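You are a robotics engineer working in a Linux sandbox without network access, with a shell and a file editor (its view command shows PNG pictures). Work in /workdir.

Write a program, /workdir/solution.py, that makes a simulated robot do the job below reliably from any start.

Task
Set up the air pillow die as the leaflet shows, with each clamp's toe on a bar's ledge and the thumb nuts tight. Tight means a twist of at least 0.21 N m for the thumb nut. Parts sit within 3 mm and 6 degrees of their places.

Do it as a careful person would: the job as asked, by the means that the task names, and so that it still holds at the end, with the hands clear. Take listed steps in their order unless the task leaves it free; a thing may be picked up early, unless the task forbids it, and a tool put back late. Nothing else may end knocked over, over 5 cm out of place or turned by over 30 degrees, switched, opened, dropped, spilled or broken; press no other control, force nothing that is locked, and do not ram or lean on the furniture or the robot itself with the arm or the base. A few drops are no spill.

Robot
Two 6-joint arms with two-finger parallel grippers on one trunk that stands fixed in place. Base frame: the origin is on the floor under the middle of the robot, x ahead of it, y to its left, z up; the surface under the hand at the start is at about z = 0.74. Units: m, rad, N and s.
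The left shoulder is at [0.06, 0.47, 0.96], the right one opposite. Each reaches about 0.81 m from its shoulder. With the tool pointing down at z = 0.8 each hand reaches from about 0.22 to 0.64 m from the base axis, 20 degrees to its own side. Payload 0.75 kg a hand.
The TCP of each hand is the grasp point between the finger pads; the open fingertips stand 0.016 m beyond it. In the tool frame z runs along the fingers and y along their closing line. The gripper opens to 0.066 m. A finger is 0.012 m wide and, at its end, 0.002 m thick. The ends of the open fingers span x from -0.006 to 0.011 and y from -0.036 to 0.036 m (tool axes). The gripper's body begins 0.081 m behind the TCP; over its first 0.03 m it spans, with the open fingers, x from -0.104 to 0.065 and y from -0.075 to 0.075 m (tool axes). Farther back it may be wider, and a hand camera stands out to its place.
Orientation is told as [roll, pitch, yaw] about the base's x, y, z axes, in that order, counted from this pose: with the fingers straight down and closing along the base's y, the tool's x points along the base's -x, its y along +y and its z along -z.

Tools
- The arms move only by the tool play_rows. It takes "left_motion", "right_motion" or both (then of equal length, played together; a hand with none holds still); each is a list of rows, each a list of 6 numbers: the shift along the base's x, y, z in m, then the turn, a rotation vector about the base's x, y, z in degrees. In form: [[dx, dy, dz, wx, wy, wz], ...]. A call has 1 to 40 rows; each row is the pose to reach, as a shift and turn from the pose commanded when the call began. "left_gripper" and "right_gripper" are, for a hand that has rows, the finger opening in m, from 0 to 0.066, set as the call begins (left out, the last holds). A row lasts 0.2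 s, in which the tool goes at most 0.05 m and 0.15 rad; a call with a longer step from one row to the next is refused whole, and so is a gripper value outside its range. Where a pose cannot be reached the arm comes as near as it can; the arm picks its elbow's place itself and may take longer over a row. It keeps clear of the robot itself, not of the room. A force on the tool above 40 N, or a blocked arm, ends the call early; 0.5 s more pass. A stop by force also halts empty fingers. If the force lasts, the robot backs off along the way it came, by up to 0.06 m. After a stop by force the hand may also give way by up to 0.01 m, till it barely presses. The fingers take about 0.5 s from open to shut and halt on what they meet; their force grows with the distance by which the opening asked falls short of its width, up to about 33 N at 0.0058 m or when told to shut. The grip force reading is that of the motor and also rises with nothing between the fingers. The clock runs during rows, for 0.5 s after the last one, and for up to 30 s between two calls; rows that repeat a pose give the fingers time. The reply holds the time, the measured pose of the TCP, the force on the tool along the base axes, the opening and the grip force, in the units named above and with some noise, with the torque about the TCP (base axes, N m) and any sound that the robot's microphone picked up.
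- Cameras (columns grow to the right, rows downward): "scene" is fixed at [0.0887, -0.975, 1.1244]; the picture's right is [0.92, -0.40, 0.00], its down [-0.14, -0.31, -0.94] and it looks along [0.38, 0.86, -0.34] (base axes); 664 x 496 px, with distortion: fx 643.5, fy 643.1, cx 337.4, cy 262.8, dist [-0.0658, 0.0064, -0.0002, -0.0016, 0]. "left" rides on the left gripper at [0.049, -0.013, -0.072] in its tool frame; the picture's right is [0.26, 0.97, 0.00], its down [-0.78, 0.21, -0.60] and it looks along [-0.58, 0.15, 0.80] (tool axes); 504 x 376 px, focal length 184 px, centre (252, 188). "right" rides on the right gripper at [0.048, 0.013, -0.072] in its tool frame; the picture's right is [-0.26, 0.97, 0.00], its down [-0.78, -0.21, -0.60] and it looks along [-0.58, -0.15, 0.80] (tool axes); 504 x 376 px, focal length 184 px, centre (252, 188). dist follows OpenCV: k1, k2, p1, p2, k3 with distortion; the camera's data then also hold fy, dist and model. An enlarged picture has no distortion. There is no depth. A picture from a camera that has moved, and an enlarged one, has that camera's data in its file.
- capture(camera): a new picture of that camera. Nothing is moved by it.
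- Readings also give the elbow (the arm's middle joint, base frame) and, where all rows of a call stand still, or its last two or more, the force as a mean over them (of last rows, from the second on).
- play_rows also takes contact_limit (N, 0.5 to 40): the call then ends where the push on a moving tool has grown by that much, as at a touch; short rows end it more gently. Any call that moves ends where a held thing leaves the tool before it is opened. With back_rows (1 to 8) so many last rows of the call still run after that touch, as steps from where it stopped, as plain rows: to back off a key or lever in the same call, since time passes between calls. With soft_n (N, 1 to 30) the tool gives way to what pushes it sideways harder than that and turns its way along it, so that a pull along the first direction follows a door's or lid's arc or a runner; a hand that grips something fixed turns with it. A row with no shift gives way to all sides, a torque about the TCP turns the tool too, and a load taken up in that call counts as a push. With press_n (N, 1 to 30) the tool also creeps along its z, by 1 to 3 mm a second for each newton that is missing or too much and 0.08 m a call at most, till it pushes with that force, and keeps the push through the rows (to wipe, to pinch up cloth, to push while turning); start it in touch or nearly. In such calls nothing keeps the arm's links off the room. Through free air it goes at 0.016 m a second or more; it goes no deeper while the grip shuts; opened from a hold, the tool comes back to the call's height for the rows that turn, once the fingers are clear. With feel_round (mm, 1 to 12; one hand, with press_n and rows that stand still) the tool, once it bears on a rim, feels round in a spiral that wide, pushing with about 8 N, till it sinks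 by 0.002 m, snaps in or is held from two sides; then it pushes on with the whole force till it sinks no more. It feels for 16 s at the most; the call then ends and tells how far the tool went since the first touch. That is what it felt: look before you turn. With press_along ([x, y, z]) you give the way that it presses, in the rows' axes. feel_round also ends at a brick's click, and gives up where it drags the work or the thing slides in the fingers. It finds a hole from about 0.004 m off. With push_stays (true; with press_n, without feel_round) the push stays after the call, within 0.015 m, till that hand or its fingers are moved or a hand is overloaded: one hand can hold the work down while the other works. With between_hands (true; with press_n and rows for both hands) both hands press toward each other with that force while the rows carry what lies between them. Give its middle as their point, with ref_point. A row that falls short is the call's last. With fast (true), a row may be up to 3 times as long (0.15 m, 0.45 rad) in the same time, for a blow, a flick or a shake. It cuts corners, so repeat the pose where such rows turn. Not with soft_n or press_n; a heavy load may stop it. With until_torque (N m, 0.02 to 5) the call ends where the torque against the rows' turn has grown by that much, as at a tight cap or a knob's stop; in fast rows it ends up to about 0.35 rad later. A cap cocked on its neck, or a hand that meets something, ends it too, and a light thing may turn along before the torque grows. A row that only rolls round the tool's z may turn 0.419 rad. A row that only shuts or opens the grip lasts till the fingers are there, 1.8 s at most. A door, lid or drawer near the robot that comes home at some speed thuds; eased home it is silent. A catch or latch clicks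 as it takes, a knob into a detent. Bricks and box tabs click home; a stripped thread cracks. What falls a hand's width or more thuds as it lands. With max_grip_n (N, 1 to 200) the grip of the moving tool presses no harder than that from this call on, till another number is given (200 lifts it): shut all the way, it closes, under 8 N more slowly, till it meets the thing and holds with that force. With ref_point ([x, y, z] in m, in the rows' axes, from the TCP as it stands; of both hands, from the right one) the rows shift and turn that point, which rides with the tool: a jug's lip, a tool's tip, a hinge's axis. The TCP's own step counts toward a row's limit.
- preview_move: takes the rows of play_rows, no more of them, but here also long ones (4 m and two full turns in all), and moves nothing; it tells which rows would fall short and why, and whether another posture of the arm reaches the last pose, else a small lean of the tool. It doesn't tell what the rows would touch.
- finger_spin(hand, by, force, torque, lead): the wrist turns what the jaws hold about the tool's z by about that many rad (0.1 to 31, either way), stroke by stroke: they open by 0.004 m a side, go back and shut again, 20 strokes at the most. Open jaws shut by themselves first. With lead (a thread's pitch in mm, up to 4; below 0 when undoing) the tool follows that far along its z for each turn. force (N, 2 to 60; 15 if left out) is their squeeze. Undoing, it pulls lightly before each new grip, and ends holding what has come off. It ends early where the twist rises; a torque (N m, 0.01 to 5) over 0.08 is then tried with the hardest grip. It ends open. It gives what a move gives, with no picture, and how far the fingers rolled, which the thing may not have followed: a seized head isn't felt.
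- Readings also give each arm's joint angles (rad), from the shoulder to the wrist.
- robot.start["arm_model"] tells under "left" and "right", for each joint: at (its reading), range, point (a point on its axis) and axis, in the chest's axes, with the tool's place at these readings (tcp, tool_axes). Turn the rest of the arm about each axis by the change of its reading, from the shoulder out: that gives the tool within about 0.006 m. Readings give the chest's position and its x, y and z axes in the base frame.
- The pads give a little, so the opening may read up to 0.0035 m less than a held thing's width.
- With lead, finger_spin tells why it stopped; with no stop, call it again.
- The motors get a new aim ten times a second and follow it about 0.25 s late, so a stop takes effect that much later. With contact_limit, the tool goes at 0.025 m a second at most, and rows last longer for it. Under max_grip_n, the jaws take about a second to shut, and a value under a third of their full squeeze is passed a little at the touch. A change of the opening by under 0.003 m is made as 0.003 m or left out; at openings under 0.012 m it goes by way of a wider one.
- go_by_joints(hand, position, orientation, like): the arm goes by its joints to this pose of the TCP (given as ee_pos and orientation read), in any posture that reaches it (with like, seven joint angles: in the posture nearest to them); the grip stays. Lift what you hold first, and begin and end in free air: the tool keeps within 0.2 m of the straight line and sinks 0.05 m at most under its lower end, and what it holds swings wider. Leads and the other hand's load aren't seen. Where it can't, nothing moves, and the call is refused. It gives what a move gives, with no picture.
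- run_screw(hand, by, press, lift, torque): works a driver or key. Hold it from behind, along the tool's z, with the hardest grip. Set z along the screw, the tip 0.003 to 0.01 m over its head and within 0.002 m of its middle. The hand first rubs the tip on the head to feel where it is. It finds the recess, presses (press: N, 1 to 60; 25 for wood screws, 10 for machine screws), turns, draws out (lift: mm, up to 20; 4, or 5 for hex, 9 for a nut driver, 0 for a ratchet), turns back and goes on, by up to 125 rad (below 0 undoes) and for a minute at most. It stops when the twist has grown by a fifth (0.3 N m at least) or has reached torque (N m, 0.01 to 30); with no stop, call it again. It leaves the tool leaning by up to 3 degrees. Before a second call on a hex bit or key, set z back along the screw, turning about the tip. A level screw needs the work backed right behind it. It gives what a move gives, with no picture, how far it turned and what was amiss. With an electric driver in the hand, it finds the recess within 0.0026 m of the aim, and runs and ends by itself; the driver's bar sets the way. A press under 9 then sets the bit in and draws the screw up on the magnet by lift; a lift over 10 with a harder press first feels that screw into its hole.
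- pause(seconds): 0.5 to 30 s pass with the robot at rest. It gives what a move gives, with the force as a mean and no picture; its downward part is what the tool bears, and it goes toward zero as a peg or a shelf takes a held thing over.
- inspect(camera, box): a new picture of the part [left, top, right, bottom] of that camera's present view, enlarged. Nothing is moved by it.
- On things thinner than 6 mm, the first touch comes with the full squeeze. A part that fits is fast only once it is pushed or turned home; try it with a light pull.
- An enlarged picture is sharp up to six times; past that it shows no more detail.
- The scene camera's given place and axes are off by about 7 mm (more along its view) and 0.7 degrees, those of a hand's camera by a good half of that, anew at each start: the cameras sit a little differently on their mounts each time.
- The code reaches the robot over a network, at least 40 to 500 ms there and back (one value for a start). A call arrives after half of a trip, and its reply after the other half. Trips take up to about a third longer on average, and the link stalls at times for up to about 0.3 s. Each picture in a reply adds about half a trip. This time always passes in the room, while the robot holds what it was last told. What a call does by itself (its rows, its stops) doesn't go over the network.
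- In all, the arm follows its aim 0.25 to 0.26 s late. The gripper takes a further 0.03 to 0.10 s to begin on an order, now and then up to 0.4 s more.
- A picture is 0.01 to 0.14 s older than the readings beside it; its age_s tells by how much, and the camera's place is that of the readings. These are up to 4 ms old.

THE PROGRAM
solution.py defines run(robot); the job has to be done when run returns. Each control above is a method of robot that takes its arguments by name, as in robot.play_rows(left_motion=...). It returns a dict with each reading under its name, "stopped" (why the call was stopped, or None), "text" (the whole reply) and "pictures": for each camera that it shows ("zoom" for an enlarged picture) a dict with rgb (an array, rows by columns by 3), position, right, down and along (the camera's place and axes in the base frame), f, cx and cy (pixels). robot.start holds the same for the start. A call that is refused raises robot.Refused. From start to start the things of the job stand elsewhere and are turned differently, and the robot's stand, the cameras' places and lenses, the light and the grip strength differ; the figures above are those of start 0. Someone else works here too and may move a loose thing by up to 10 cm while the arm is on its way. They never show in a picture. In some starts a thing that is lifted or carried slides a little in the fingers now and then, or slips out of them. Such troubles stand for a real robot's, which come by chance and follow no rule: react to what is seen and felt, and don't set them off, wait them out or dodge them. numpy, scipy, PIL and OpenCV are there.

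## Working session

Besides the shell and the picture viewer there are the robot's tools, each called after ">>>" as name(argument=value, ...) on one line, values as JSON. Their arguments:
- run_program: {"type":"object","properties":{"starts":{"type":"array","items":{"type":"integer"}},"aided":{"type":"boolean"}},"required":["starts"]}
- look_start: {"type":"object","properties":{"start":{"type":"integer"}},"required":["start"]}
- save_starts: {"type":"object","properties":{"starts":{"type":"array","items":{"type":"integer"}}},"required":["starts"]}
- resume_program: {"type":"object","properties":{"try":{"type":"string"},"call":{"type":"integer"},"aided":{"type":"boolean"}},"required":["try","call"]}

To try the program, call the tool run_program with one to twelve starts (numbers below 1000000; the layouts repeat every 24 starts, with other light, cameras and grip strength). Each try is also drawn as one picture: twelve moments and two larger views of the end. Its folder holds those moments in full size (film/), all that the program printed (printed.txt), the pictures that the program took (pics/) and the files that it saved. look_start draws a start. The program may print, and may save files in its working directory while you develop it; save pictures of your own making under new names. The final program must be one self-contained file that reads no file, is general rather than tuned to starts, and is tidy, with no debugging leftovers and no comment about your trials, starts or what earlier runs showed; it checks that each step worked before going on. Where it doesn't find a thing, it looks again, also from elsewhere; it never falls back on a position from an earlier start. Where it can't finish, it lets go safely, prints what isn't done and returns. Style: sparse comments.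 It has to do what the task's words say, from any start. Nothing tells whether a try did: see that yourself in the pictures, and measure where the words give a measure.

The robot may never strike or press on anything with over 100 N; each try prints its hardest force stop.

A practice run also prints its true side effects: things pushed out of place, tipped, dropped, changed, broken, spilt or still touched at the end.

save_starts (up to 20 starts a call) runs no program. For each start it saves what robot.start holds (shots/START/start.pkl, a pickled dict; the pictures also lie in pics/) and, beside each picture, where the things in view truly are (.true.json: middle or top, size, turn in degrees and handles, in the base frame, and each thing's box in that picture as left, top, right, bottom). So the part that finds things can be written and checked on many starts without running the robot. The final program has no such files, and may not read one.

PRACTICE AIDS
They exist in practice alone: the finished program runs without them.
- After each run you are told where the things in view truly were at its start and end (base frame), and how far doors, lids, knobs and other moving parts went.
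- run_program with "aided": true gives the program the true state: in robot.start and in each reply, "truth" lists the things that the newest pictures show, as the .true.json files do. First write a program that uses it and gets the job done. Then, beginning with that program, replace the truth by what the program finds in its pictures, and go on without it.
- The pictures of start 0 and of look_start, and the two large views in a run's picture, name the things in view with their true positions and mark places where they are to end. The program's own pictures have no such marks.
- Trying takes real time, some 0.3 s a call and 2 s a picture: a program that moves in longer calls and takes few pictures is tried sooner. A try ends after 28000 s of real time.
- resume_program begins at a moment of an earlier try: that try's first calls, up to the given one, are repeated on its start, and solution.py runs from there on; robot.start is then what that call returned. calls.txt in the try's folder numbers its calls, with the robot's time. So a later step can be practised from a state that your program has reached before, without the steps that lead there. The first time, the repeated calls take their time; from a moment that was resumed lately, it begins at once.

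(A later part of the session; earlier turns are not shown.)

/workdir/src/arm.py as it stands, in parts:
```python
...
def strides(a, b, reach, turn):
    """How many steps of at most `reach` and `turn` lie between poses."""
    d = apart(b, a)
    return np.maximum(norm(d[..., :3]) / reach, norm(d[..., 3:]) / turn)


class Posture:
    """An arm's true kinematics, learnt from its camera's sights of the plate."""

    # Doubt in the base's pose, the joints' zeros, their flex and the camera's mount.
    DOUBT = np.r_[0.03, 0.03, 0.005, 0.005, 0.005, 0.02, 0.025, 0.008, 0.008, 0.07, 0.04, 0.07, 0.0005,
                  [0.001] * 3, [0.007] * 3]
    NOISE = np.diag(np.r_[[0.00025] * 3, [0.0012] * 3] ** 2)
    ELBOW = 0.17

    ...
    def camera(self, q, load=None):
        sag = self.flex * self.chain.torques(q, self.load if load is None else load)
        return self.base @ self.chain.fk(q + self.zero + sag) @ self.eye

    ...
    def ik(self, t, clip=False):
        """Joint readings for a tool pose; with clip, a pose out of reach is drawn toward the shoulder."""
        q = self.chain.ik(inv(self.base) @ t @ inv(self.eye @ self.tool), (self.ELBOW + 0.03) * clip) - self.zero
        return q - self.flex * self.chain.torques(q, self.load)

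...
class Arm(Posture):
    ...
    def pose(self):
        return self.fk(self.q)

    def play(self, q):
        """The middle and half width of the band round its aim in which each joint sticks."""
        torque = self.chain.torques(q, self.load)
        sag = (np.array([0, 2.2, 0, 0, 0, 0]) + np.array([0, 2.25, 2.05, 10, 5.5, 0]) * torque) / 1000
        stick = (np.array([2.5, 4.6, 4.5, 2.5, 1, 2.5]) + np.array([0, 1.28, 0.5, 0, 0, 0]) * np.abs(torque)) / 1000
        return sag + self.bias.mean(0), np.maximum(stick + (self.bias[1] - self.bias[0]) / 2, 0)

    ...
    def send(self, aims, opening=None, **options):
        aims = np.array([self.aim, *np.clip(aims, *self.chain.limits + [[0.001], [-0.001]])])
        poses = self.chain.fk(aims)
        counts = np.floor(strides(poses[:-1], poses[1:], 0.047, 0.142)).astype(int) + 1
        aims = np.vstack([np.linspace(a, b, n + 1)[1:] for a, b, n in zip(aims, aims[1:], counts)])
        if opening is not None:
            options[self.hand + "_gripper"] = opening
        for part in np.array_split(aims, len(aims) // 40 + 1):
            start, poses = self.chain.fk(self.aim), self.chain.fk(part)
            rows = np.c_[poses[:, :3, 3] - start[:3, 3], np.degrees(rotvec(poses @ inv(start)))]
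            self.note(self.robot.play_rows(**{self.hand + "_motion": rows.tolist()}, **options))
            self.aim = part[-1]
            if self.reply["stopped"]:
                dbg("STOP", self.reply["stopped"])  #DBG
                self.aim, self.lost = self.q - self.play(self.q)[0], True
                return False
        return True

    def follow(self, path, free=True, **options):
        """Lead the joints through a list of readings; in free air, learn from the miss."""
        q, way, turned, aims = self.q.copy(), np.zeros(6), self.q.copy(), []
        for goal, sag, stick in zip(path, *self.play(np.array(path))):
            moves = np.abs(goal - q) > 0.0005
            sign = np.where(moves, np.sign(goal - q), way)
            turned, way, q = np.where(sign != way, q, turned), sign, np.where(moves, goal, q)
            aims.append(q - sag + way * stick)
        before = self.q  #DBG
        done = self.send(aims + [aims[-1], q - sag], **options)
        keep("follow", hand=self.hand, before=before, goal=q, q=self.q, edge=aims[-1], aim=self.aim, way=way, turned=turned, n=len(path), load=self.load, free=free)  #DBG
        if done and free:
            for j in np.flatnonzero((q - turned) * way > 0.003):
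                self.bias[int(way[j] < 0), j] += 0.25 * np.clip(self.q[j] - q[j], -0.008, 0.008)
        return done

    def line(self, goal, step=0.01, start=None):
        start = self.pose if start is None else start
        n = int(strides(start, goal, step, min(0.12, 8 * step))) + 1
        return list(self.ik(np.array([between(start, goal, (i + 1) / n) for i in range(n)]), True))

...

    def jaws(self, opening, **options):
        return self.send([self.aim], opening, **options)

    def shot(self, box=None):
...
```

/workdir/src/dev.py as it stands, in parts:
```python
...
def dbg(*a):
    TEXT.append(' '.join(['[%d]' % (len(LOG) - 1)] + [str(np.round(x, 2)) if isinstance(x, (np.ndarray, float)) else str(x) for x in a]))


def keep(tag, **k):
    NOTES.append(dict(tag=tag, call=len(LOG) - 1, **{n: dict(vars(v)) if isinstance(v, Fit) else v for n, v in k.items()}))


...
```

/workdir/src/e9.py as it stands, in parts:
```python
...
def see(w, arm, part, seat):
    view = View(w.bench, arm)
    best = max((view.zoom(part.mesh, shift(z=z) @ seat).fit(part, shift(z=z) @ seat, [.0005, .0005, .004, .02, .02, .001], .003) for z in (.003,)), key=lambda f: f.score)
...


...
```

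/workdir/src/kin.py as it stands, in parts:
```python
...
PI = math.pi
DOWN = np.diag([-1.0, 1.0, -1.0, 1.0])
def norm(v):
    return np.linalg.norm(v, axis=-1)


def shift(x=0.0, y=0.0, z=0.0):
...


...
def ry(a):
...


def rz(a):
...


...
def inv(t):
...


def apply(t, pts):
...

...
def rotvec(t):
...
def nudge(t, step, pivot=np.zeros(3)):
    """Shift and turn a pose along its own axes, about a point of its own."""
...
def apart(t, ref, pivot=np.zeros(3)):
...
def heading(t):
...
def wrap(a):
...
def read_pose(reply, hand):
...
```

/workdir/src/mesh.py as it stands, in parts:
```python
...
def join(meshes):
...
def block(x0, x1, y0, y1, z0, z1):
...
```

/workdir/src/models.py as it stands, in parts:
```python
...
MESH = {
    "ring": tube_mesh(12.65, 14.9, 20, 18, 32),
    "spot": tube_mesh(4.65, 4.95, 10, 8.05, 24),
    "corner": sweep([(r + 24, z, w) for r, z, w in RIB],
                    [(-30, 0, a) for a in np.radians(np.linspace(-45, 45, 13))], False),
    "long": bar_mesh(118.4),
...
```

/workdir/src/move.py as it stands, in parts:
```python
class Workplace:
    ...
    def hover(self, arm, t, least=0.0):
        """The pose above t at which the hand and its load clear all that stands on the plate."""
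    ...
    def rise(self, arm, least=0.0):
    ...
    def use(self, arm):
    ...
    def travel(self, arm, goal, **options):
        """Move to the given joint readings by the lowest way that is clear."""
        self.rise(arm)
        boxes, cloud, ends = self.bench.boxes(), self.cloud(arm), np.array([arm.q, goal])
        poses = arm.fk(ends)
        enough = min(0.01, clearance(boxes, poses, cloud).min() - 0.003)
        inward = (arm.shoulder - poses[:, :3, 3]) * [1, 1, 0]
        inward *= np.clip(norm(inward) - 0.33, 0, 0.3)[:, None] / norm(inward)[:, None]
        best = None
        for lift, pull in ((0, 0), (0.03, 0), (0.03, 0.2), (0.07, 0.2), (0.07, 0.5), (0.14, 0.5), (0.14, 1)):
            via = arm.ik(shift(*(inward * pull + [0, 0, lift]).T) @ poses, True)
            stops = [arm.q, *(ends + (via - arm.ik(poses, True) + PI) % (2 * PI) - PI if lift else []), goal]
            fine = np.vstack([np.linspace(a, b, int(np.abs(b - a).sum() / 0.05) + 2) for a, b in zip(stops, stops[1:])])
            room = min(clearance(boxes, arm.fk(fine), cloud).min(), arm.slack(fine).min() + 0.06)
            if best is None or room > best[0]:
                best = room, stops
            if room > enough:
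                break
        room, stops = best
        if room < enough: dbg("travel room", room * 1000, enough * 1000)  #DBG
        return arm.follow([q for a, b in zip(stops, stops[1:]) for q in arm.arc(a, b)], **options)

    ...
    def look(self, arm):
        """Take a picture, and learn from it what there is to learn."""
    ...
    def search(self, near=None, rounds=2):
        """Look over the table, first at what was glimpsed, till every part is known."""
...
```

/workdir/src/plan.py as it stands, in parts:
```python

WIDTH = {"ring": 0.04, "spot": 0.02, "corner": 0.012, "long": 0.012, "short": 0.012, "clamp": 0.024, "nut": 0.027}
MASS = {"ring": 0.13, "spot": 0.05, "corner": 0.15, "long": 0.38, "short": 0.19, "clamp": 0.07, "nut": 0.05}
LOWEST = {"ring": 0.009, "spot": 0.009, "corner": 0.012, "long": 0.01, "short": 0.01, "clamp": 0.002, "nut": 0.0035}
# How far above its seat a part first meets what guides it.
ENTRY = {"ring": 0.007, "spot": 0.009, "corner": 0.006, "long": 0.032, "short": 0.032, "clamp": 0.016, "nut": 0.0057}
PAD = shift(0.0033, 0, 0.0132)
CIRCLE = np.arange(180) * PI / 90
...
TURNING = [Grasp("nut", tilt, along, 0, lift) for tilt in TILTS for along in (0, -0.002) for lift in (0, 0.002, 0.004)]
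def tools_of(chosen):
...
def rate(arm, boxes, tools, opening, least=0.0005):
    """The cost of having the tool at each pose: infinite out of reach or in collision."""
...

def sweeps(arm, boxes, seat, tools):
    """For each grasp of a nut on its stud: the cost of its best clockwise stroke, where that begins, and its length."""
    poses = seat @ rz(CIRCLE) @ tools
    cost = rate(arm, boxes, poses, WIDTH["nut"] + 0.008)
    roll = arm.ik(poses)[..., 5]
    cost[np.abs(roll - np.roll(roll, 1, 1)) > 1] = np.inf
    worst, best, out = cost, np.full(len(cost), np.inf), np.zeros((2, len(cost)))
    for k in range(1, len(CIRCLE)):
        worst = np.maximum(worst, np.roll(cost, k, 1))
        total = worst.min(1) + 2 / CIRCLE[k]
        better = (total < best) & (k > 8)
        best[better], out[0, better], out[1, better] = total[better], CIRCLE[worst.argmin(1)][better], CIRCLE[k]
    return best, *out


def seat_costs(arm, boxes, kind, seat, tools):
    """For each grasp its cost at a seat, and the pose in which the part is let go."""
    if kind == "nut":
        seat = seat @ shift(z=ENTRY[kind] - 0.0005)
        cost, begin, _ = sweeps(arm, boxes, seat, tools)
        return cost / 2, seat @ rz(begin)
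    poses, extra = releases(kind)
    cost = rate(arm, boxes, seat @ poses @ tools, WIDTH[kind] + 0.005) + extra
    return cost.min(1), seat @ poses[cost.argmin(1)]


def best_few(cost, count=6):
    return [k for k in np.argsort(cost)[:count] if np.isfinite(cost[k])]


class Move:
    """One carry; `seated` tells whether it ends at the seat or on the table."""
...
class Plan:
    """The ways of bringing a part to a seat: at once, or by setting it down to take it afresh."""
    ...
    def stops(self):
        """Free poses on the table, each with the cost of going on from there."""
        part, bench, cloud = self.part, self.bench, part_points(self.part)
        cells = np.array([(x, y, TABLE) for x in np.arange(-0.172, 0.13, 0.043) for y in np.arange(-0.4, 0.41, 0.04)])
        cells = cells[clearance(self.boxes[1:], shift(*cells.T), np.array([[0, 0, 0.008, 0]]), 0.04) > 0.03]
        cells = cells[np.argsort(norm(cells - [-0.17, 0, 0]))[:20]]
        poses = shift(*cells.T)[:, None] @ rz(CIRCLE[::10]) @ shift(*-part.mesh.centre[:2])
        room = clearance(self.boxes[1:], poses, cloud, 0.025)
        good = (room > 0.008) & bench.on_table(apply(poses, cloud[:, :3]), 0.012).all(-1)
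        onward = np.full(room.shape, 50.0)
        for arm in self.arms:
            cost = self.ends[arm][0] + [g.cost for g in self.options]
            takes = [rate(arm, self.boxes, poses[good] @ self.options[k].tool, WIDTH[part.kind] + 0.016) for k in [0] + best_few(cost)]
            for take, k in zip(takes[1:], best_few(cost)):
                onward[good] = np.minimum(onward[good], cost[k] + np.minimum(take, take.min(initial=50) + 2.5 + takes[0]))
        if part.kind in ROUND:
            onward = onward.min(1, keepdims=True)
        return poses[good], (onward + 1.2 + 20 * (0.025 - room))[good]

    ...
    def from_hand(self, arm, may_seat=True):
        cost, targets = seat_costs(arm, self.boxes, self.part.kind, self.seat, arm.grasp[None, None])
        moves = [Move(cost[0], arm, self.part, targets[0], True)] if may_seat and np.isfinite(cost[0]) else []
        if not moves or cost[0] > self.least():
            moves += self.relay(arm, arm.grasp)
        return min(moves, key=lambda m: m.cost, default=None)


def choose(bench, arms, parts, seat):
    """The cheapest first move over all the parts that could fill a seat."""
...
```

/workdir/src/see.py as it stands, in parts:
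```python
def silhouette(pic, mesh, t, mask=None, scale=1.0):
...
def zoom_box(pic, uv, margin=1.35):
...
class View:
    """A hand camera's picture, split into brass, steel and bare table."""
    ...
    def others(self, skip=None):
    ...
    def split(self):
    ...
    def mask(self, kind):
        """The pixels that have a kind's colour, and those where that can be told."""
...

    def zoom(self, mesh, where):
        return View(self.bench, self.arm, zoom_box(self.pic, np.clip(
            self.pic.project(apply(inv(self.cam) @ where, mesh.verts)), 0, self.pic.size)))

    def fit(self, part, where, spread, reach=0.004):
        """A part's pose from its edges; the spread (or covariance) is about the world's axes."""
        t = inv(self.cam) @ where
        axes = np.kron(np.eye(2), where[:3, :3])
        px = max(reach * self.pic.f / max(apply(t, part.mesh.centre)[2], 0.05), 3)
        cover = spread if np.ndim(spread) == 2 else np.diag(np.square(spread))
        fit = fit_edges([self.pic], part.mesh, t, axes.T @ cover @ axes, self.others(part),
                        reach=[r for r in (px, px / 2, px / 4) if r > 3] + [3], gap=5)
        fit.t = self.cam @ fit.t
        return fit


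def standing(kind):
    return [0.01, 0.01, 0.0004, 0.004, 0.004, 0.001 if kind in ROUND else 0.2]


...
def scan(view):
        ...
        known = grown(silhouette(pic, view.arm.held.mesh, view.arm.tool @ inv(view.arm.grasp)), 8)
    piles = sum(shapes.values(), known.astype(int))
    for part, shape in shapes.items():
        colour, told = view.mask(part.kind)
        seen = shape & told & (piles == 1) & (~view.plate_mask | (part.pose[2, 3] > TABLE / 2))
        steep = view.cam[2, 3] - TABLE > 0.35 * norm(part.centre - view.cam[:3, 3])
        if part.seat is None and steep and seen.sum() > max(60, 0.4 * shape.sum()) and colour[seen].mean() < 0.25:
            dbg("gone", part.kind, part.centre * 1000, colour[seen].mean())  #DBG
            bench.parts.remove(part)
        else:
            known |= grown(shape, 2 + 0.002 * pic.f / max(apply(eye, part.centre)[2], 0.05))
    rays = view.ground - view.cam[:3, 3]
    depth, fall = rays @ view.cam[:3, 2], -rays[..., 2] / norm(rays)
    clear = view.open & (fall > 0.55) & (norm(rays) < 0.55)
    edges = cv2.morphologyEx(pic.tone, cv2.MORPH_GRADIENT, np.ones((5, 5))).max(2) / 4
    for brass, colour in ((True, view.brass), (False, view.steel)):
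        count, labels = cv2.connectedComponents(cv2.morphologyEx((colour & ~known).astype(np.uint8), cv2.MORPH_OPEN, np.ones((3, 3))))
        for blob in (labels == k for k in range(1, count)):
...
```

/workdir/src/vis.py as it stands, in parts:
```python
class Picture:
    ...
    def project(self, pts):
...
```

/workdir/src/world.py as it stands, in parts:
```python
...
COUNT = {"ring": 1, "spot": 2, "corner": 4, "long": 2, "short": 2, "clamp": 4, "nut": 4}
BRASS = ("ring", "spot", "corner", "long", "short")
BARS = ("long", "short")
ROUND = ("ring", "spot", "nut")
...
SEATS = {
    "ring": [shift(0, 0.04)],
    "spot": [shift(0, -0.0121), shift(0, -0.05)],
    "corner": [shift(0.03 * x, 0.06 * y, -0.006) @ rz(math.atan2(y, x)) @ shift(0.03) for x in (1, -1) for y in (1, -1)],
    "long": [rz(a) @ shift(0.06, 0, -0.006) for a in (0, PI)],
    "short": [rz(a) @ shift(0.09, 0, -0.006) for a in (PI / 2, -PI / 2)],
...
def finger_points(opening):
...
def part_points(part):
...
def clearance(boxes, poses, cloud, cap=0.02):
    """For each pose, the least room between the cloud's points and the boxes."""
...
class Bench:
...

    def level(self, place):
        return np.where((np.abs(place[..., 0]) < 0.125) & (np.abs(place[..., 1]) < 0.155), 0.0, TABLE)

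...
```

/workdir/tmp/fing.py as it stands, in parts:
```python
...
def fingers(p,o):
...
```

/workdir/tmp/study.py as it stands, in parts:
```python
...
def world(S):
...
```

```bash
cd /workdir; python - <<'E'
s=open('src/arm.py').read()
s=s.replace('''class Posture:''','''class Upset(Exception):
    """A move was cut short, or a load has left the fingers."""


class Posture:''',1)
s=s.replace('''            if self.reply["stopped"]:
                dbg("STOP", self.reply["stopped"])  #DBG
                self.aim, self.lost = self.q - self.play(self.q)[0], True
                return False
        return True
''','''            if self.reply["stopped"]:
                self.aim, self.lost = self.q - self.play(self.q)[0], True
            if self.reply["stopped"] or self.dropped():
                raise Upset(self.reply["stopped"] or "the load has gone")

    def dropped(self):
        return self.held is not None and self.opening < WIDTH[self.held.kind] - 0.005
''')
s=s.replace('''        done = self.send(aims + [aims[-1], q - sag], **options)''','''        self.send(aims + [aims[-1], q - sag], **options)''')
s=s.replace('''        if done and free:''','''        if free:''')
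s=s.replace('''np.clip(self.q[j] - q[j], -0.008, 0.008)
        return done
''','''np.clip(self.q[j] - q[j], -0.008, 0.008)
''')
s=s.replace('''    def jaws(self, opening, **options):
        return self.send([self.aim], opening, **options)
''','''    def miss(self, goal):
        now = self.pose
        return np.r_[now[:3, 3] - goal[:3, 3], rotvec(now @ inv(goal))]

    def settle(self, goal, side, up, step=0.008, tries=6, **options):
        """Go straight to a pose, and again till the miss is small."""
        for k in range(tries):
            self.follow(self.line(goal, step), **options)
            miss = self.miss(goal)
            if norm(miss[:2]) < side and abs(miss[2]) < up and norm(miss[3:]) < 0.012:
                break
        dbg("   settle", k, miss * 1000)  #DBG
        return miss

    def jaws(self, opening):
        self.send([self.aim], opening)

    def twist(self):
        """The torque that holds back a clockwise turn about the vertical, from the last joint alone."""
        axis = read_pose(self.reply, self.hand)[:3, 2]
        return axis @ self.reply[self.hand + "_wrist_torque"] / axis[2]
''')
open('src/arm.py','w').write(s)

s=open('src/see.py').read()
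old=s[s.index("    def zoom(self, mesh, where):"):s.index("    def fit(self, part, where")]
s=s.replace(old,'''    def coloured(self, part, where):
        """How much of a part's silhouette has its colour, as far as that can be told."""
        colour, told = self.split().mask(part.kind)
        seen = (silhouette(self.pic, part.mesh, inv(self.cam) @ where) > 0) & told
        for mesh, t in self.others(part):
            seen &= silhouette(self.pic, mesh, t) == 0
        return (colour[seen].sum() + 200) / (seen.sum() + 200)

''')
s=s.replace('''def standing(kind):''','''def closeup(bench, arm, mesh, where):
    uv = arm.frame.project(apply(inv(arm.camera(arm.q)) @ where, mesh.verts))
    return View(bench, arm, zoom_box(arm.frame, np.clip(uv, 0, arm.frame.size)))


def standing(kind):''')
s=s.replace('''            bench.parts.remove(part)
        else:''','''            bench.lose(part)
        else:''')
open('src/see.py','w').write(s)

s=open('src/world.py').read()
s=s.replace('''    def level(self, place):''','''    def lose(self, part):
        self.parts = [p for p in self.parts if p is not part]
        self.leads.append(part.centre)

    def seated(self, seat):
        return next((p for p in self.parts if p.seat is seat), None)

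    def level(self, place):''')
s=s.replace('''BRASS = (''','''WIDTH = {"ring": 0.04, "spot": 0.02, "corner": 0.012, "long": 0.012, "short": 0.012, "clamp": 0.024, "nut": 0.027}
MASS = {"ring": 0.13, "spot": 0.05, "corner": 0.15, "long": 0.38, "short": 0.19, "clamp": 0.07, "nut": 0.05}
BRASS = (''',1)
open('src/world.py','w').write(s)

s=open('src/move.py').read()
s=s.replace("        return arm.follow([q for a, b","        arm.follow([q for a, b")
open('src/move.py','w').write(s)

s=open('src/plan.py').read()
s=s[:s.index('WIDTH = ')]+s[s.index('LOWEST = '):]
s=s.replace("for y in np.arange(-0.4, 0.41, 0.04)])","for y in np.arange(-0.4, 0.41, 0.016)])").replace("[:20]]","[:44]]")
s=s.replace('''def sweeps(arm, boxes, seat, tools):''','''def sweeps(arm, boxes, seat, tools, least=0.0005):''').replace('''poses, WIDTH["nut"] + 0.008)''','''poses, WIDTH["nut"] + 0.008, least)''')
s=s.replace("def seat_costs(arm, boxes, kind, seat, tools):","def seat_costs(arm, boxes, kind, seat, tools, least=0.0005):")
s=s.replace("sweeps(arm, boxes, seat, tools)\n","sweeps(arm, boxes, seat, tools, least)\n").replace("WIDTH[kind] + 0.005) + extra","WIDTH[kind] + 0.005, least) + extra")
s=s.replace("self.seat, arm.grasp[None, None])","self.seat, arm.grasp[None, None], -0.001)")
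s=s.replace('''def best_few(''','''def pushes(seat, side):
    """Poses of the shut fingers against one side of a clamp's toe, once the clamp is straight, and their costs."""
    yaw, tilt, roll = np.radians(list(itertools.product(range(0, 360, 8), (0, 20, 32, 38, 41, 44), (0, -15, 15, -30, 30, 180)))).T
    turned = rz(yaw) @ ry(-tilt) @ DOWN @ rz(roll)
    pts = apply(turned, finger_points(0)[:, :3])
    poses, costs = [], []
    for low, x in itertools.product((0.003, 0.005), (-0.02, -0.015, -0.011)):
        z = low - pts[..., 2].min(1)
        tip = pts[np.arange(len(z)), np.where(pts[..., 2] + z[:, None] < 0.0095, side * pts[..., 1], 1).argmin(1)]
        poses.append(seat @ shift(x - tip[:, 0], side * 0.0119 - tip[:, 1], z) @ turned)
        costs.append(tilt ** 2 + 100 * (x + low))
    return np.vstack(poses), np.concatenate(costs)


def best_few(''')
open('src/plan.py','w').write(s)
E
cat > src/job.py <<'E'


LEAD = 0.00125 / (2 * PI)
TIGHT = 0.33
NAMES = {"ring": "valve ring", "spot": "spot electrodes", "corner": "corner electrodes", "long": "long bars",
         "short": "short bars", "clamp": "toe clamps", "nut": "thumb nuts"}
# Where to try a part next when it does not go in: beside its place, or for a bar between corners along it.
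AROUND = [(0, 0)] * 2 + [(r * math.cos(a), r * math.sin(a)) for r in (0.0013, 0.0024) for a in np.arange(6) * 7 * PI / 6]
ALONG = [(0, y / 1000) for y in (0, 0, 0.7, -0.7, 1.4, -1.4, 2.2, -2.2)]


def sits(kind, where, seat):
    off = apart(where, seat)
    return (norm(off[:2]) < 0.0025 and abs(off[2]) < 0.002 and norm(off[3:5]) < 0.07
            and (kind in ROUND or abs(off[5]) < 0.075))


class Job(Workplace):
    """Picking, seating and tightening, with a check after each."""

    def locate(self, arm, part):
        """Measure a loose part from near by; one that is not there is given up as lost."""
        if part in self.bench.parts:
            view = closeup(self.bench, arm, part.mesh, part.pose)
            fit = view.fit(part, part.pose, standing(part.kind))
            colour = view.coloured(part, fit.t)
            dbg("  seen", fit.score, fit.count, colour, apart(fit.t, part.pose) * 1000)  #DBG
            keep("fit", kind=part.kind, t=inv(view.cam) @ fit.t)  #DBG
            if fit.score > 0.4 and colour > 0.6:
                part.pose = fit.t
                return True
            self.bench.lose(part)
        return False

    def pick(self, move):
        arm, part, tool = move.arm, move.part, move.grasp.tool
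        planned, twist = part.pose, inv(part.pose) @ move.source
        self.use(arm)
        self.travel(arm, arm.ik(self.hover(arm, move.source @ tool, 0.04), True), opening=0.066)
        self.look(arm)
        if not self.locate(arm, part) or strides(planned, part.pose, 0.004, 0.08) > 1:
            return
        part.failures += 1
        miss = arm.settle(shift(z=0.008) @ part.pose @ twist @ tool, 0.0015, 0.003, 0.01, 3, opening=move.opening)
        if miss[2] < 0.005 and self.locate(arm, part):
            miss = arm.settle(part.pose @ twist @ tool, 0.001, 0.001, 0.003, 4)
            if miss[2] < 0.003:
                arm.jaws(0)
                dbg("  closed", arm.opening * 1000)  #DBG
                if -0.0025 < arm.opening - WIDTH[part.kind] < 0.0015:
                    off = apart(inv(part.pose @ twist) @ arm.pose, tool, PAD[:3, 3])
                    arm.held, arm.grasp = part, nudge(tool, off * [1, 0, 1, 0, 1, 0], PAD[:3, 3])
                    arm.load = MASS[part.kind]
                    part.failures -= 1
                    self.bench.parts.remove(part)
                else:
                    arm.jaws(min(max(move.opening, arm.opening + 0.008), 0.066))
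        self.rise(arm)

    def regard(self, arm):
        """Measure how the part lies in the fingers; tells whether that is clear."""
        part, tool = arm.held, arm.pose
        where, pad = tool @ inv(arm.grasp), (tool @ PAD)[:3, 3]
        view = closeup(self.bench, arm, part.mesh, where)
        axes = np.array([np.cross(tool[:3, 1], where[:3, 2]), tool[:3, 1], where[:3, 2]]).T
        lever = np.cross(axes.T, apply(where, part.mesh.centre) - pad).T
        jac = np.block([[axes, lever], [np.zeros((3, 3)), axes]])
        firm, loose = (jac @ np.diag(np.square(s)) @ jac.T for s in ([0.002, 0.0006, 0.0004, 0.015, 0.04, 0.04],
                                                                     [0.008, 0.0006, 0.006, 0.02, 0.3, 0.15]))
        best, other = view.fit(part, where, firm, 0.003), view.fit(part, where, loose, 0.006)
        if max(best.score, other.score) < 0.62:
            frame = pose(axes, pad)
            starts = [frame @ shift(x, 0, z) @ ry(a) @ inv(frame) @ where
                      for x in (0, -0.006, 0.006) for z in (0, -0.005) for a in (0, -0.25, 0.25)]
            other = max([other] + [view.fit(part, t, loose) for t in starts], key=lambda f: f.score)
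        dbg("  inhand", best.score, other.score, best.count, apart(best.t, where) * 1000, apart(other.t, where) * 1000, arm.opening * 1000)  #DBG
        if other.score > best.score + 0.06:
            best = other
        keep("fit", kind=part.kind, t=inv(view.cam) @ best.t)  #DBG
        if best.score > 0.42:
            arm.grasp = inv(best.t) @ tool
        return best.score > 0.42

    def let_go(self, arm, room):
        part, arm.held, arm.load = arm.held, None, 0.0
        part.pose = arm.pose @ inv(arm.grasp)
        self.bench.parts.append(part)
        arm.jaws(min(WIDTH[part.kind] + room, 0.066))
        self.rise(arm, 0.03)
        return part

    def deliver(self, arm, seat, may_seat=True):
        """Bring the held part to its seat, or to a place from which it can be taken better."""
        part = arm.held
        self.rise(arm)
        may_seat &= self.regard(arm)
        grasp, move = arm.grasp, Plan(self.bench, self.arms, part, seat).from_hand(arm, may_seat)
        if move is None:
            move = Move(0, arm, part, part.pose, False)
        dbg(" PUT", move.seated, move.cost, apart(move.target, seat) * 1000 if move.seated else move.target[:3, 3] * 1000)  #DBG
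        self.travel(arm, arm.ik(self.hover(arm, move.target @ arm.grasp), True))
        self.look(arm)
        self.regard(arm)
        if strides(grasp, arm.grasp, 0.003, 0.08) > 1:
            return
        if not move.seated:
            if clearance(self.bench.boxes()[2:], move.target, part_points(part)) > 0.002 or move.target is part.pose:
                arm.settle(shift(z=0.006) @ move.target @ arm.grasp, 0.002, 0.003, tries=2)
                arm.follow(arm.line(shift(z=-0.0015) @ move.target @ arm.grasp, 0.003), False)
                self.let_go(arm, 0.012).pose = move.target
        elif self.insert(arm, move.target, seat):
            self.let_go(arm, 0.008 if part.kind == "nut" else 0.006)
            self.confirm(arm, part, seat)
        else:
            self.reseat_corner(part.kind, seat)
            part.failures += 1
            self.deliver(arm, seat, False)

    def gap(self, kind, seat):
        """The corners at the ends of a bar's seat, and by how much each stands back from the bar's end."""
        out = []
        for corner in (p for p in self.bench.parts if p.kind == "corner" and p.seat is not None and kind in BARS):
            ends = apply(inv(seat) @ corner.pose @ shift(-0.03) @ rz([PI / 4, -PI / 4]), [[0.025, 0, 0], [0.035, 0, 0]])
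            out += [(end[0, 1], corner, np.abs(end[:, 1]).min() - MESH[kind].verts[:, 1].max())
                    for end in ends if np.abs(end[:, 0]).max() < 0.012]
        return [item[1:] for item in sorted(out, key=lambda item: item[0])]

    def reseat_corner(self, kind, seat):
        if self.gap(kind, seat):
            min(self.gap(kind, seat), key=lambda item: item[1])[0].seat = None

    def insert(self, arm, target, seat):
        """Lower the held part past each edge that can stop it."""
        kind, gap = arm.held.kind, self.gap(arm.held.kind, seat)
        if len(gap) == 2:
            dbg("  gap", gap[0][1] * 1000, gap[1][1] * 1000)  #DBG
            target = target @ shift(y=(gap[1][1] - gap[0][1]) / 2)
        gates = [(ENTRY[kind] - target[2, 3] + seat[2, 3], ALONG if kind in BARS else AROUND)]
        for gate, offsets in gates + [(ENTRY["corner"], AROUND[:8])] * (kind in BARS):
            depth = max(gate - 0.011, -0.002)
            for k, offset in enumerate(offsets):
                aim = target @ shift(*offset)
                if k == 1:
                    arm.follow(arm.line(shift(z=gate + 0.004) @ aim @ arm.grasp, 0.004))
                    self.look(arm)
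                    self.regard(arm)
                goal = aim @ arm.grasp
                arm.settle(shift(z=gate + 0.0035) @ goal, 0.0006, 0.0015)
                for press in (0, 0.003):
                    arm.follow(arm.line(shift(z=depth - press) @ goal, 0.003), False)
                    dbg("  down", k, gate * 1000, arm.miss(goal) * 1000)  #DBG
                    if arm.miss(goal)[2] < max(depth + 0.003, gate - 0.0045):
                        break
                if arm.miss(goal)[2] < max(gate - 0.0035, 0.002):
                    target = aim
                    break
            else:
                return False
        if kind == "nut":
            self.start_thread(arm, seat, target)
        elif kind == "corner":
            for _ in range(5):
                along = apart(arm.pose @ inv(arm.grasp), seat)[1]
                dbg("  along", along * 1000)  #DBG
                if abs(along) < 0.0004:
                    break
                arm.follow(arm.line(shift(z=0.001) @ seat @ arm.grasp, 0.003), False)
        elif depth > 0:
            arm.follow(arm.line(shift(z=-0.001) @ goal, 0.003), False)
        return True

    def measure(self, arm, part, starts, spread):
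        view = closeup(self.bench, arm, part.mesh, starts[0])
        fit = max((view.fit(part, t, spread, 0.003) for t in starts), key=lambda f: f.score)
        keep("fit", kind=part.kind, t=inv(view.cam) @ fit.t)  #DBG
        return fit

    def find_near(self, arm, part, seat):
        """The pose of a part that was let go at its seat, or None."""
        kind, yaw = part.kind, 0.001 if part.kind in ROUND else 0.06
        view = closeup(self.bench, arm, part.mesh, seat)
        home = seat @ shift(z=ENTRY[kind] * (kind == "nut"))
        best = view.fit(part, home, [0.0015, 0.0015, 0.002 if kind == "nut" else 0.0005, 0.015, 0.015, yaw], 0.003)
        starts = [home, part.pose, home @ shift(z=0.005)]
        if kind == "clamp":
            starts += [seat @ shift(z=0.003) @ rz(a) @ ry(-0.08) for a in np.radians([-30, -20, -10, 10, 20, 30])]
        other = max((view.fit(part, t, [0.002, 0.002, 0.003, 0.1, 0.1, 2 * yaw], 0.003) for t in starts), key=lambda f: f.score)
        dbg("  placed", best.score, other.score, best.count, apart(best.t, seat) * 1000, apart(other.t, seat) * 1000)  #DBG
        best = other if other.score > best.score + 0.05 else best
        keep("fit", kind=part.kind, t=inv(view.cam) @ best.t)  #DBG
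        return best.t if best.score > 0.42 else None

    def confirm(self, arm, part, seat):
        """Look whether a part sits; if not, it counts as loose again."""
        part.seat = seat
        for push in range(6):
            arm.jaws(0.066)
            self.look(arm)
            where = self.find_near(arm, part, seat)
            if where is None:
                self.bench.lose(part)
                return
            part.pose, off = where, apart(where, seat)
            if part.kind == "nut" and norm(off[:2]) < 0.002 and norm(off[3:5]) < 0.07:
                return
            if sits(part.kind, where, seat) and (part.kind != "corner" or abs(off[1]) < 0.001 + 0.0004 * part.failures):
                return
            if part.kind != "clamp" or norm(off[:2]) > 0.003 or push == 5:
                break
            arm = self.straighten(part, seat, 0.0007 * push) or arm
        part.seat = None
        part.failures += 1

    def straighten(self, clamp, seat, extra):
        """Push a clamp's toe round, so that its heel drops between the fences."""
        side = -np.sign(apart(clamp.pose, seat)[5])
        (poses, own), boxes, out = pushes(seat, side), self.bench.boxes(clamp), seat[:3, 1] * side
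        back = shift(*out * 0.014)
        cost = np.array([own + np.maximum(*(rate(arm, boxes, t, 0, -0.001) for t in (poses, back @ poses))) for arm in self.arms])
        if np.isfinite(cost.min()):
            arm, goal = self.arms[cost.min(1).argmin()], poses[cost.min(0).argmin()]
            dbg("  straighten", arm.hand, cost.min(), apart(goal, seat @ DOWN) * 1000)  #DBG
            self.use(arm)
            self.travel(arm, arm.ik(self.hover(arm, back @ goal), True), opening=0.0)
            arm.settle(back @ goal, 0.001, 0.001)
            arm.follow(arm.line(shift(*-out * extra) @ goal, 0.002), False)
            dbg("  pushed", arm.miss(goal) * 1000)  #DBG
            arm.follow(arm.line(shift(z=0.002) @ back @ goal, 0.005))
            self.rise(arm, 0.03)
            return arm

    def orbit(self, arm, seat, tool, height, begin, end, lead=LEAD):
        """Lead the hand round a stud, rising or sinking with the thread."""
        angles = np.linspace(begin, end, int(abs(end - begin) / 0.13) + 2)[1:]
        heights = np.maximum(height + lead * (angles - begin), 0)
        arm.follow(list(arm.ik(seat @ shift(z=heights) @ rz(angles) @ tool)), lead == 0)
        return heights[-1]

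    def start_thread(self, arm, seat, target):
        height, begin = ENTRY["nut"] - 0.0015, heading(inv(seat) @ target)
        poses = seat @ shift(z=ENTRY["nut"] - 0.0005) @ rz(begin - CIRCLE) @ arm.grasp
        free = np.isfinite(rate(arm, self.bench.boxes(), poses, WIDTH["nut"] + 0.008, -0.001))
        free[1:] &= np.abs(np.diff(arm.ik(poses)[:, 5])) < 1
        self.orbit(arm, seat, arm.grasp, height, begin, begin - CIRCLE[max(np.append(free, False).argmin() - 3, 0)])

    def nut_height(self, arm, nut, guess):
        fit = self.measure(arm, nut, [nut.seat @ shift(z=guess)], [0.0004, 0.0004, 0.002, 0.01, 0.01, 0.001])
        dbg("  height", fit.score, fit.count, guess * 1000, apart(fit.t, nut.seat) * 1000)  #DBG
        return max(apart(fit.t, nut.seat)[2], 0) if fit.score > 0.4 else guess

    def tighten(self, nut):
        """Run a nut down stroke by stroke, feeling for its seat in short steps at the end."""
        seat, boxes = nut.seat, self.bench.boxes(nut)
        _, arm, tool, begin, span = min(
            ((cost + g.cost, arm, g.tool, begin, span) for arm in self.arms
             for g, cost, begin, span in zip(TURNING, *sweeps(arm, boxes, seat, tools_of(TURNING), 0))), key=lambda way: way[0])
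        dbg(" TURN", arm.hand, _, math.degrees(math.acos(-tool[2, 2])), tool[2, 3] * 1000, math.degrees(begin), math.degrees(span))  #DBG
        if span == 0:
            return
        height, wide = apart(nut.pose, seat)[2], WIDTH["nut"] + 0.008
        self.use(arm)
        self.travel(arm, arm.ik(self.hover(arm, seat @ shift(z=height) @ rz(begin) @ tool), True), opening=0.066)
        self.look(arm)
        height, angle, turned, seen, felt = self.nut_height(arm, nut, height), begin, 0.0, 0.0, 0
        while turned < 50 and felt < 2:
            arm.settle(seat @ shift(z=height) @ rz(angle) @ tool, 0.0008, 0.001, tries=4, opening=wide)
            if turned > seen + 2.5:
                seen, height = turned, self.nut_height(arm, nut, height)
            arm.jaws(0)
            dbg("  grip", arm.opening * 1000, arm.twist(), turned, arm.miss(seat @ shift(z=height) @ rz(angle) @ tool) * 1000)  #DBG
            if abs(arm.opening - WIDTH["nut"]) > 0.003:
                break
            end, start, twist = begin - span, angle, 0.0
            while angle > end + 0.01 and twist < TIGHT:
                step = min(max((height - 0.0006) / LEAD, 0.04 if felt and start - angle < 0.15 else 0.1), angle - end)
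                height, angle = self.orbit(arm, seat, tool, height, angle, angle - step), angle - step
                twist = arm.twist()
                dbg("   step", step, height * 1000, twist, arm.opening * 1000, arm.miss(seat @ shift(z=height) @ rz(angle) @ tool) * 1000)  #DBG
            turned, felt = turned + start - angle, felt + 1 if twist >= TIGHT and height < 0.001 else 0
            arm.jaws(wide)
            if angle < end + 0.2 and felt < 2:
                height, angle = self.orbit(arm, seat, tool, height, angle, begin, 0), begin
        arm.jaws(wide)
        self.rise(arm, 0.03)
        height = self.nut_height(arm, nut, height)
        nut.pose, nut.tight = seat @ shift(z=height), felt == 2 and height < 0.0012

    def recover(self):
        arm = self.active
        if arm.dropped():
            self.bench.leads.append(arm.pose[:3, 3] * [1, 1, 0])
            arm.held, arm.load = None, 0.0
        if not arm.held:
            arm.jaws(min(arm.opening + 0.012, 0.066))
        self.rise(arm, 0.01)

    def advance(self, kind, seat):
        """Do the next thing that an open seat needs."""
        bench, holder = self.bench, next((a for a in self.arms if a.held), None)
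        loose = [p for p in bench.parts if p.kind == kind and p.seat is None]
        if holder:
            self.deliver(holder, seat, holder.held.kind == kind)
        elif bench.seated(seat):
            self.tighten(bench.seated(seat))
        elif not loose:
            self.unseen[:] = True
            self.search(bench.leads[-1] if bench.leads else None)
        else:
            move = choose(bench, self.arms, [p for p in loose if norm(p.pose[:3, 3] - seat[:3, 3]) < 0.012] or loose, seat)
            dbg("MOVE", kind, move and (move.arm.hand, move.seated, round(move.cost, 1), round(math.degrees(move.grasp.tilt)), move.grasp.along, round(math.degrees(wrap(heading(move.source) - heading(move.part.pose))))), move and move.part.centre * 1000, seat[:3, 3] * 1000, self.active.reply["time_s"])  #DBG
            if move:
                self.pick(move)

    def open_seats(self):
        return [(kind, seat) for kind in COUNT for seat in SEATS[kind]
                if not self.bench.seated(seat) or kind == "nut" and not self.bench.seated(seat).tight]

    def work(self):
        tries, upset = {}, False
        self.search()
        while self.open_seats():
            kind, seat = self.open_seats()[0]
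            tries[id(seat)] = tries.get(id(seat), 0) + 1
            if tries[id(seat)] > 24:
                return
            try:
                if upset:
                    self.recover()
                upset = False
                self.advance(kind, seat)
            except Upset as why:
                dbg("UPSET", why)  #DBG
                upset = True

    def finish(self):
        for arm in self.arms:
            if arm.held:
                self.deliver(arm, SEATS[arm.held.kind][0], False)
        self.use(None)


def run(robot):
    job = Job(robot)
    if job.begin():
        job.work()
    job.finish()
    undone = dict.fromkeys(NAMES[kind] for kind, _ in job.open_seats())
    print("Not done: " + ", ".join(undone) + "." if undone else "The die is set up and its nuts are tight.")
    dbg("END", job.arms[0].reply["time_s"], job.arms[1].reply["time_s"])  #DBG
E
python build.py job; python tmp/study.py 17
```

```text
1868 lines
17 (0.57, -0.05) 13s relays 7 corner3 ~l(36,0|5.2) TW-42 r(0,0|0.2); long0 ~l(0,0|6.8) r(36,-20|5.4) rel z2 r[  0. -15.   0.]; clamp0 r(46,-3|6.5) rel z12 r[ 0.  0. 25.]; nut0 r(48,-2|4.3) turn 7.1 r t48 sw28
```

>>> run_program(starts=[1,8,22])

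```text
start 1: the program ran to its end; ended at 1825 s after 1006 calls; force stops 0; side effects: none; picture: runs/020_start1/film.png
truly, at the start (base frame, m): corner electrode middle [0.672, 0.356, 0.756], turned -139.0 degrees; corner electrode middle [0.534, 0.408, 0.756], turned 151.0 degrees; corner electrode middle [0.515, 0.523, 0.756], turned 56.0 degrees; corner electrode middle [0.612, 0.243, 0.756], turned -129.0 degrees; long bar electrode middle [0.365, 0.527, 0.756], turned 76.0 degrees; toe clamp middle [0.467, -0.201, 0.745], turned -77.0 degrees; short bar electrode middle [0.314, 0.308, 0.756], turned -118.0 degrees; toe clamp middle [0.464, -0.108, 0.745], turned 10.0 degrees; long bar electrode middle [0.247, 0.141, 0.756], turned 50.0 degrees; toe clamp middle [0.34, -0.306, 0.745], turned 74.0 degrees; short bar electrode middle [0.342, 0.407, 0.756], turned 130.0 degrees; toe clamp middle [0.259, 0.041, 0.745], turned -114.0 degrees; valve ring electrode middle [0.365, -0.132, 0.753], turned 55.0 degrees; spot electrode middle [0.246, -0.06, 0.753], turned 157.0 degrees; spot electrode middle [0.506, -0.281, 0.753], turned 47.0 degrees; thumb nut middle [0.628, -0.354, 0.747], turned -10.0 degrees
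truly, at the end (base frame, m): corner electrode middle [0.369, 0.018, 0.766], turned -180.0 degrees; corner electrode middle [0.472, 0.019, 0.766], turned -89.0 degrees; corner electrode middle [0.471, 0.182, 0.766], turned 1.0 degrees; corner electrode middle [0.369, 0.181, 0.766], turned 91.0 degrees; long bar electrode middle [0.484, 0.1, 0.766], turned -90.0 degrees; toe clamp middle [0.329, 0.1, 0.761], turned 90.0 degrees; short bar electrode middle [0.42, 0.193, 0.766], turned 0.0 degrees; toe clamp middle [0.42, 0.222, 0.761], turned -1.0 degrees; long bar electrode middle [0.358, 0.099, 0.766], turned 90.0 degrees; toe clamp middle [0.421, -0.021, 0.761], turned 180.0 degrees; short bar electrode middle [0.422, 0.006, 0.766], turned -180.0 degrees; toe clamp middle [0.513, 0.099, 0.761], turned -87.0 degrees; valve ring electrode middle [0.42, 0.141, 0.769], turned 24.0 degrees; spot electrode middle [0.42, 0.088, 0.769], turned 151.0 degrees; spot electrode middle [0.42, 0.05, 0.769], turned 40.0 degrees; thumb nut middle [0.318, 0.1, 0.773], turned -22.0 degrees
The die is set up and its nuts are tight.
calls 1007 real 1381 cpu 68

start 8: the program ran to its end; ended at 2871 s after 1958 calls; force stops 0; side effects: none; picture: runs/020_start8/film.png
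truly, at the start (base frame, m): corner electrode middle [0.622, 0.353, 0.756], turned 178.0 degrees; corner electrode middle [0.535, 0.304, 0.756], turned -151.0 degrees; corner electrode middle [0.5, 0.38, 0.756], turned -37.0 degrees; corner electrode middle [0.348, 0.476, 0.756], turned -169.0 degrees; long bar electrode middle [0.34, 0.341, 0.756], turned -153.0 degrees; toe clamp middle [0.544, -0.442, 0.745], turned -77.0 degrees; short bar electrode middle [0.442, 0.293, 0.756], turned 63.0 degrees; toe clamp middle [0.296, -0.006, 0.745], turned 97.0 degrees; long bar electrode middle [0.297, 0.191, 0.756], turned -69.0 degrees; toe clamp middle [0.583, -0.246, 0.745], turned -8.0 degrees; short bar electrode middle [0.564, 0.243, 0.756], turned 14.0 degrees; toe clamp middle [0.536, -0.321, 0.745], turned 46.0 degrees; valve ring electrode middle [0.41, -0.272, 0.753], turned 38.0 degrees; spot electrode middle [0.501, -0.222, 0.753], turned -168.0 degrees; spot electrode middle [0.324, -0.18, 0.753], turned -133.0 degrees; thumb nut middle [0.34, -0.289, 0.747], turned -10.0 degrees
truly, at the end (base frame, m): corner electrode middle [0.418, -0.031, 0.766], turned 178.0 degrees; corner electrode middle [0.521, -0.032, 0.766], turned -90.0 degrees; corner electrode middle [0.522, 0.131, 0.766], turned 0.0 degrees; corner electrode middle [0.419, 0.131, 0.766], turned 90.0 degrees; long bar electrode middle [0.532, 0.051, 0.766], turned -90.0 degrees; toe clamp middle [0.469, -0.072, 0.761], turned -180.0 degrees; short bar electrode middle [0.469, -0.043, 0.766], turned 180.0 degrees; toe clamp middle [0.562, 0.052, 0.761], turned -96.0 degrees; long bar electrode middle [0.407, 0.05, 0.766], turned 90.0 degrees; toe clamp middle [0.471, 0.171, 0.761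], turned 0.0 degrees; short bar electrode middle [0.471, 0.142, 0.766], turned 0.0 degrees; toe clamp middle [0.378, 0.05, 0.761], turned 90.0 degrees; valve ring electrode middle [0.471, 0.09, 0.769], turned -33.0 degrees; spot electrode middle [0.47, 0.038, 0.769], turned -179.0 degrees; spot electrode middle [0.47, 0.0, 0.769], turned 179.0 degrees; thumb nut middle [0.572, 0.05, 0.773], turned -62.0 degrees
The die is set up and its nuts are tight.
calls 1959 real 2507 cpu 73

start 22: the program ran to its end; ended at 586 s after 441 calls; force stops 22, the hardest at 54 N; side effects: none; picture: runs/020_start22/film.png
truly, at the start (base frame, m): corner electrode middle [0.606, 0.363, 0.756], turned -77.0 degrees; corner electrode middle [0.647, 0.204, 0.756], turned 14.0 degrees; corner electrode middle [0.504, 0.143, 0.756], turned -41.0 degrees; corner electrode middle [0.504, 0.325, 0.756], turned -41.0 degrees; long bar electrode middle [0.684, 0.357, 0.756], turned 88.0 degrees; toe clamp middle [0.345, -0.089, 0.745], turned -35.0 degrees; short bar electrode middle [0.5, 0.219, 0.756], turned -32.0 degrees; toe clamp middle [0.386, -0.428, 0.745], turned -43.0 degrees; long bar electrode middle [0.395, 0.278, 0.756], turned -12.0 degrees; toe clamp middle [0.34, -0.319, 0.745], turned -22.0 degrees; short bar electrode middle [0.502, 0.428, 0.756], turned -174.0 degrees; toe clamp middle [0.405, -0.277, 0.745], turned 173.0 degrees; valve ring electrode middle [0.47, -0.309, 0.753], turned -38.0 degrees; spot electrode middle [0.634, -0.436, 0.753], turned 145.0 degrees; spot electrode middle [0.459, -0.227, 0.753], turned 126.0 degrees; thumb nut middle [0.619, -0.247, 0.747], turned 21.0 degrees
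truly, at the end (base frame, m): corner electrode middle [0.477, 0.037, 0.766], turned 73.0 degrees; corner electrode middle [0.571, 0.032, 0.766], turned 0.0 degrees; corner electrode middle [0.571, -0.132, 0.766], turned -91.0 degrees; corner electrode middle [0.472, -0.134, 0.766], turned -173.0 degrees; long bar electrode middle [0.478, -0.289, 0.756], turned 90.0 degrees; toe clamp middle [0.345, -0.089, 0.745], turned -35.0 degrees; short bar electrode middle [0.5, 0.219, 0.756], turned -32.0 degrees; toe clamp middle [0.386, -0.428, 0.745], turned -43.0 degrees; long bar electrode middle [0.583, -0.05, 0.766], turned -90.0 degrees; toe clamp middle [0.34, -0.319, 0.745], turned -22.0 degrees; short bar electrode middle [0.502, 0.428, 0.756], turned -174.0 degrees; toe clamp middle [0.405, -0.277, 0.745], turned 173.0 degrees; valve ring electrode middle [0.519, -0.01, 0.769], turned -85.0 degrees; spot electrode middle [0.52, -0.062, 0.769], turned 175.0 degrees; spot electrode middle [0.52, -0.1, 0.769], turned 122.0 degrees; thumb nut middle [0.619, -0.247, 0.747], turned 21.0 degrees
Not done: long bars, short bars, toe clamps, thumb nuts.
calls 442 real 495 cpu 25
```

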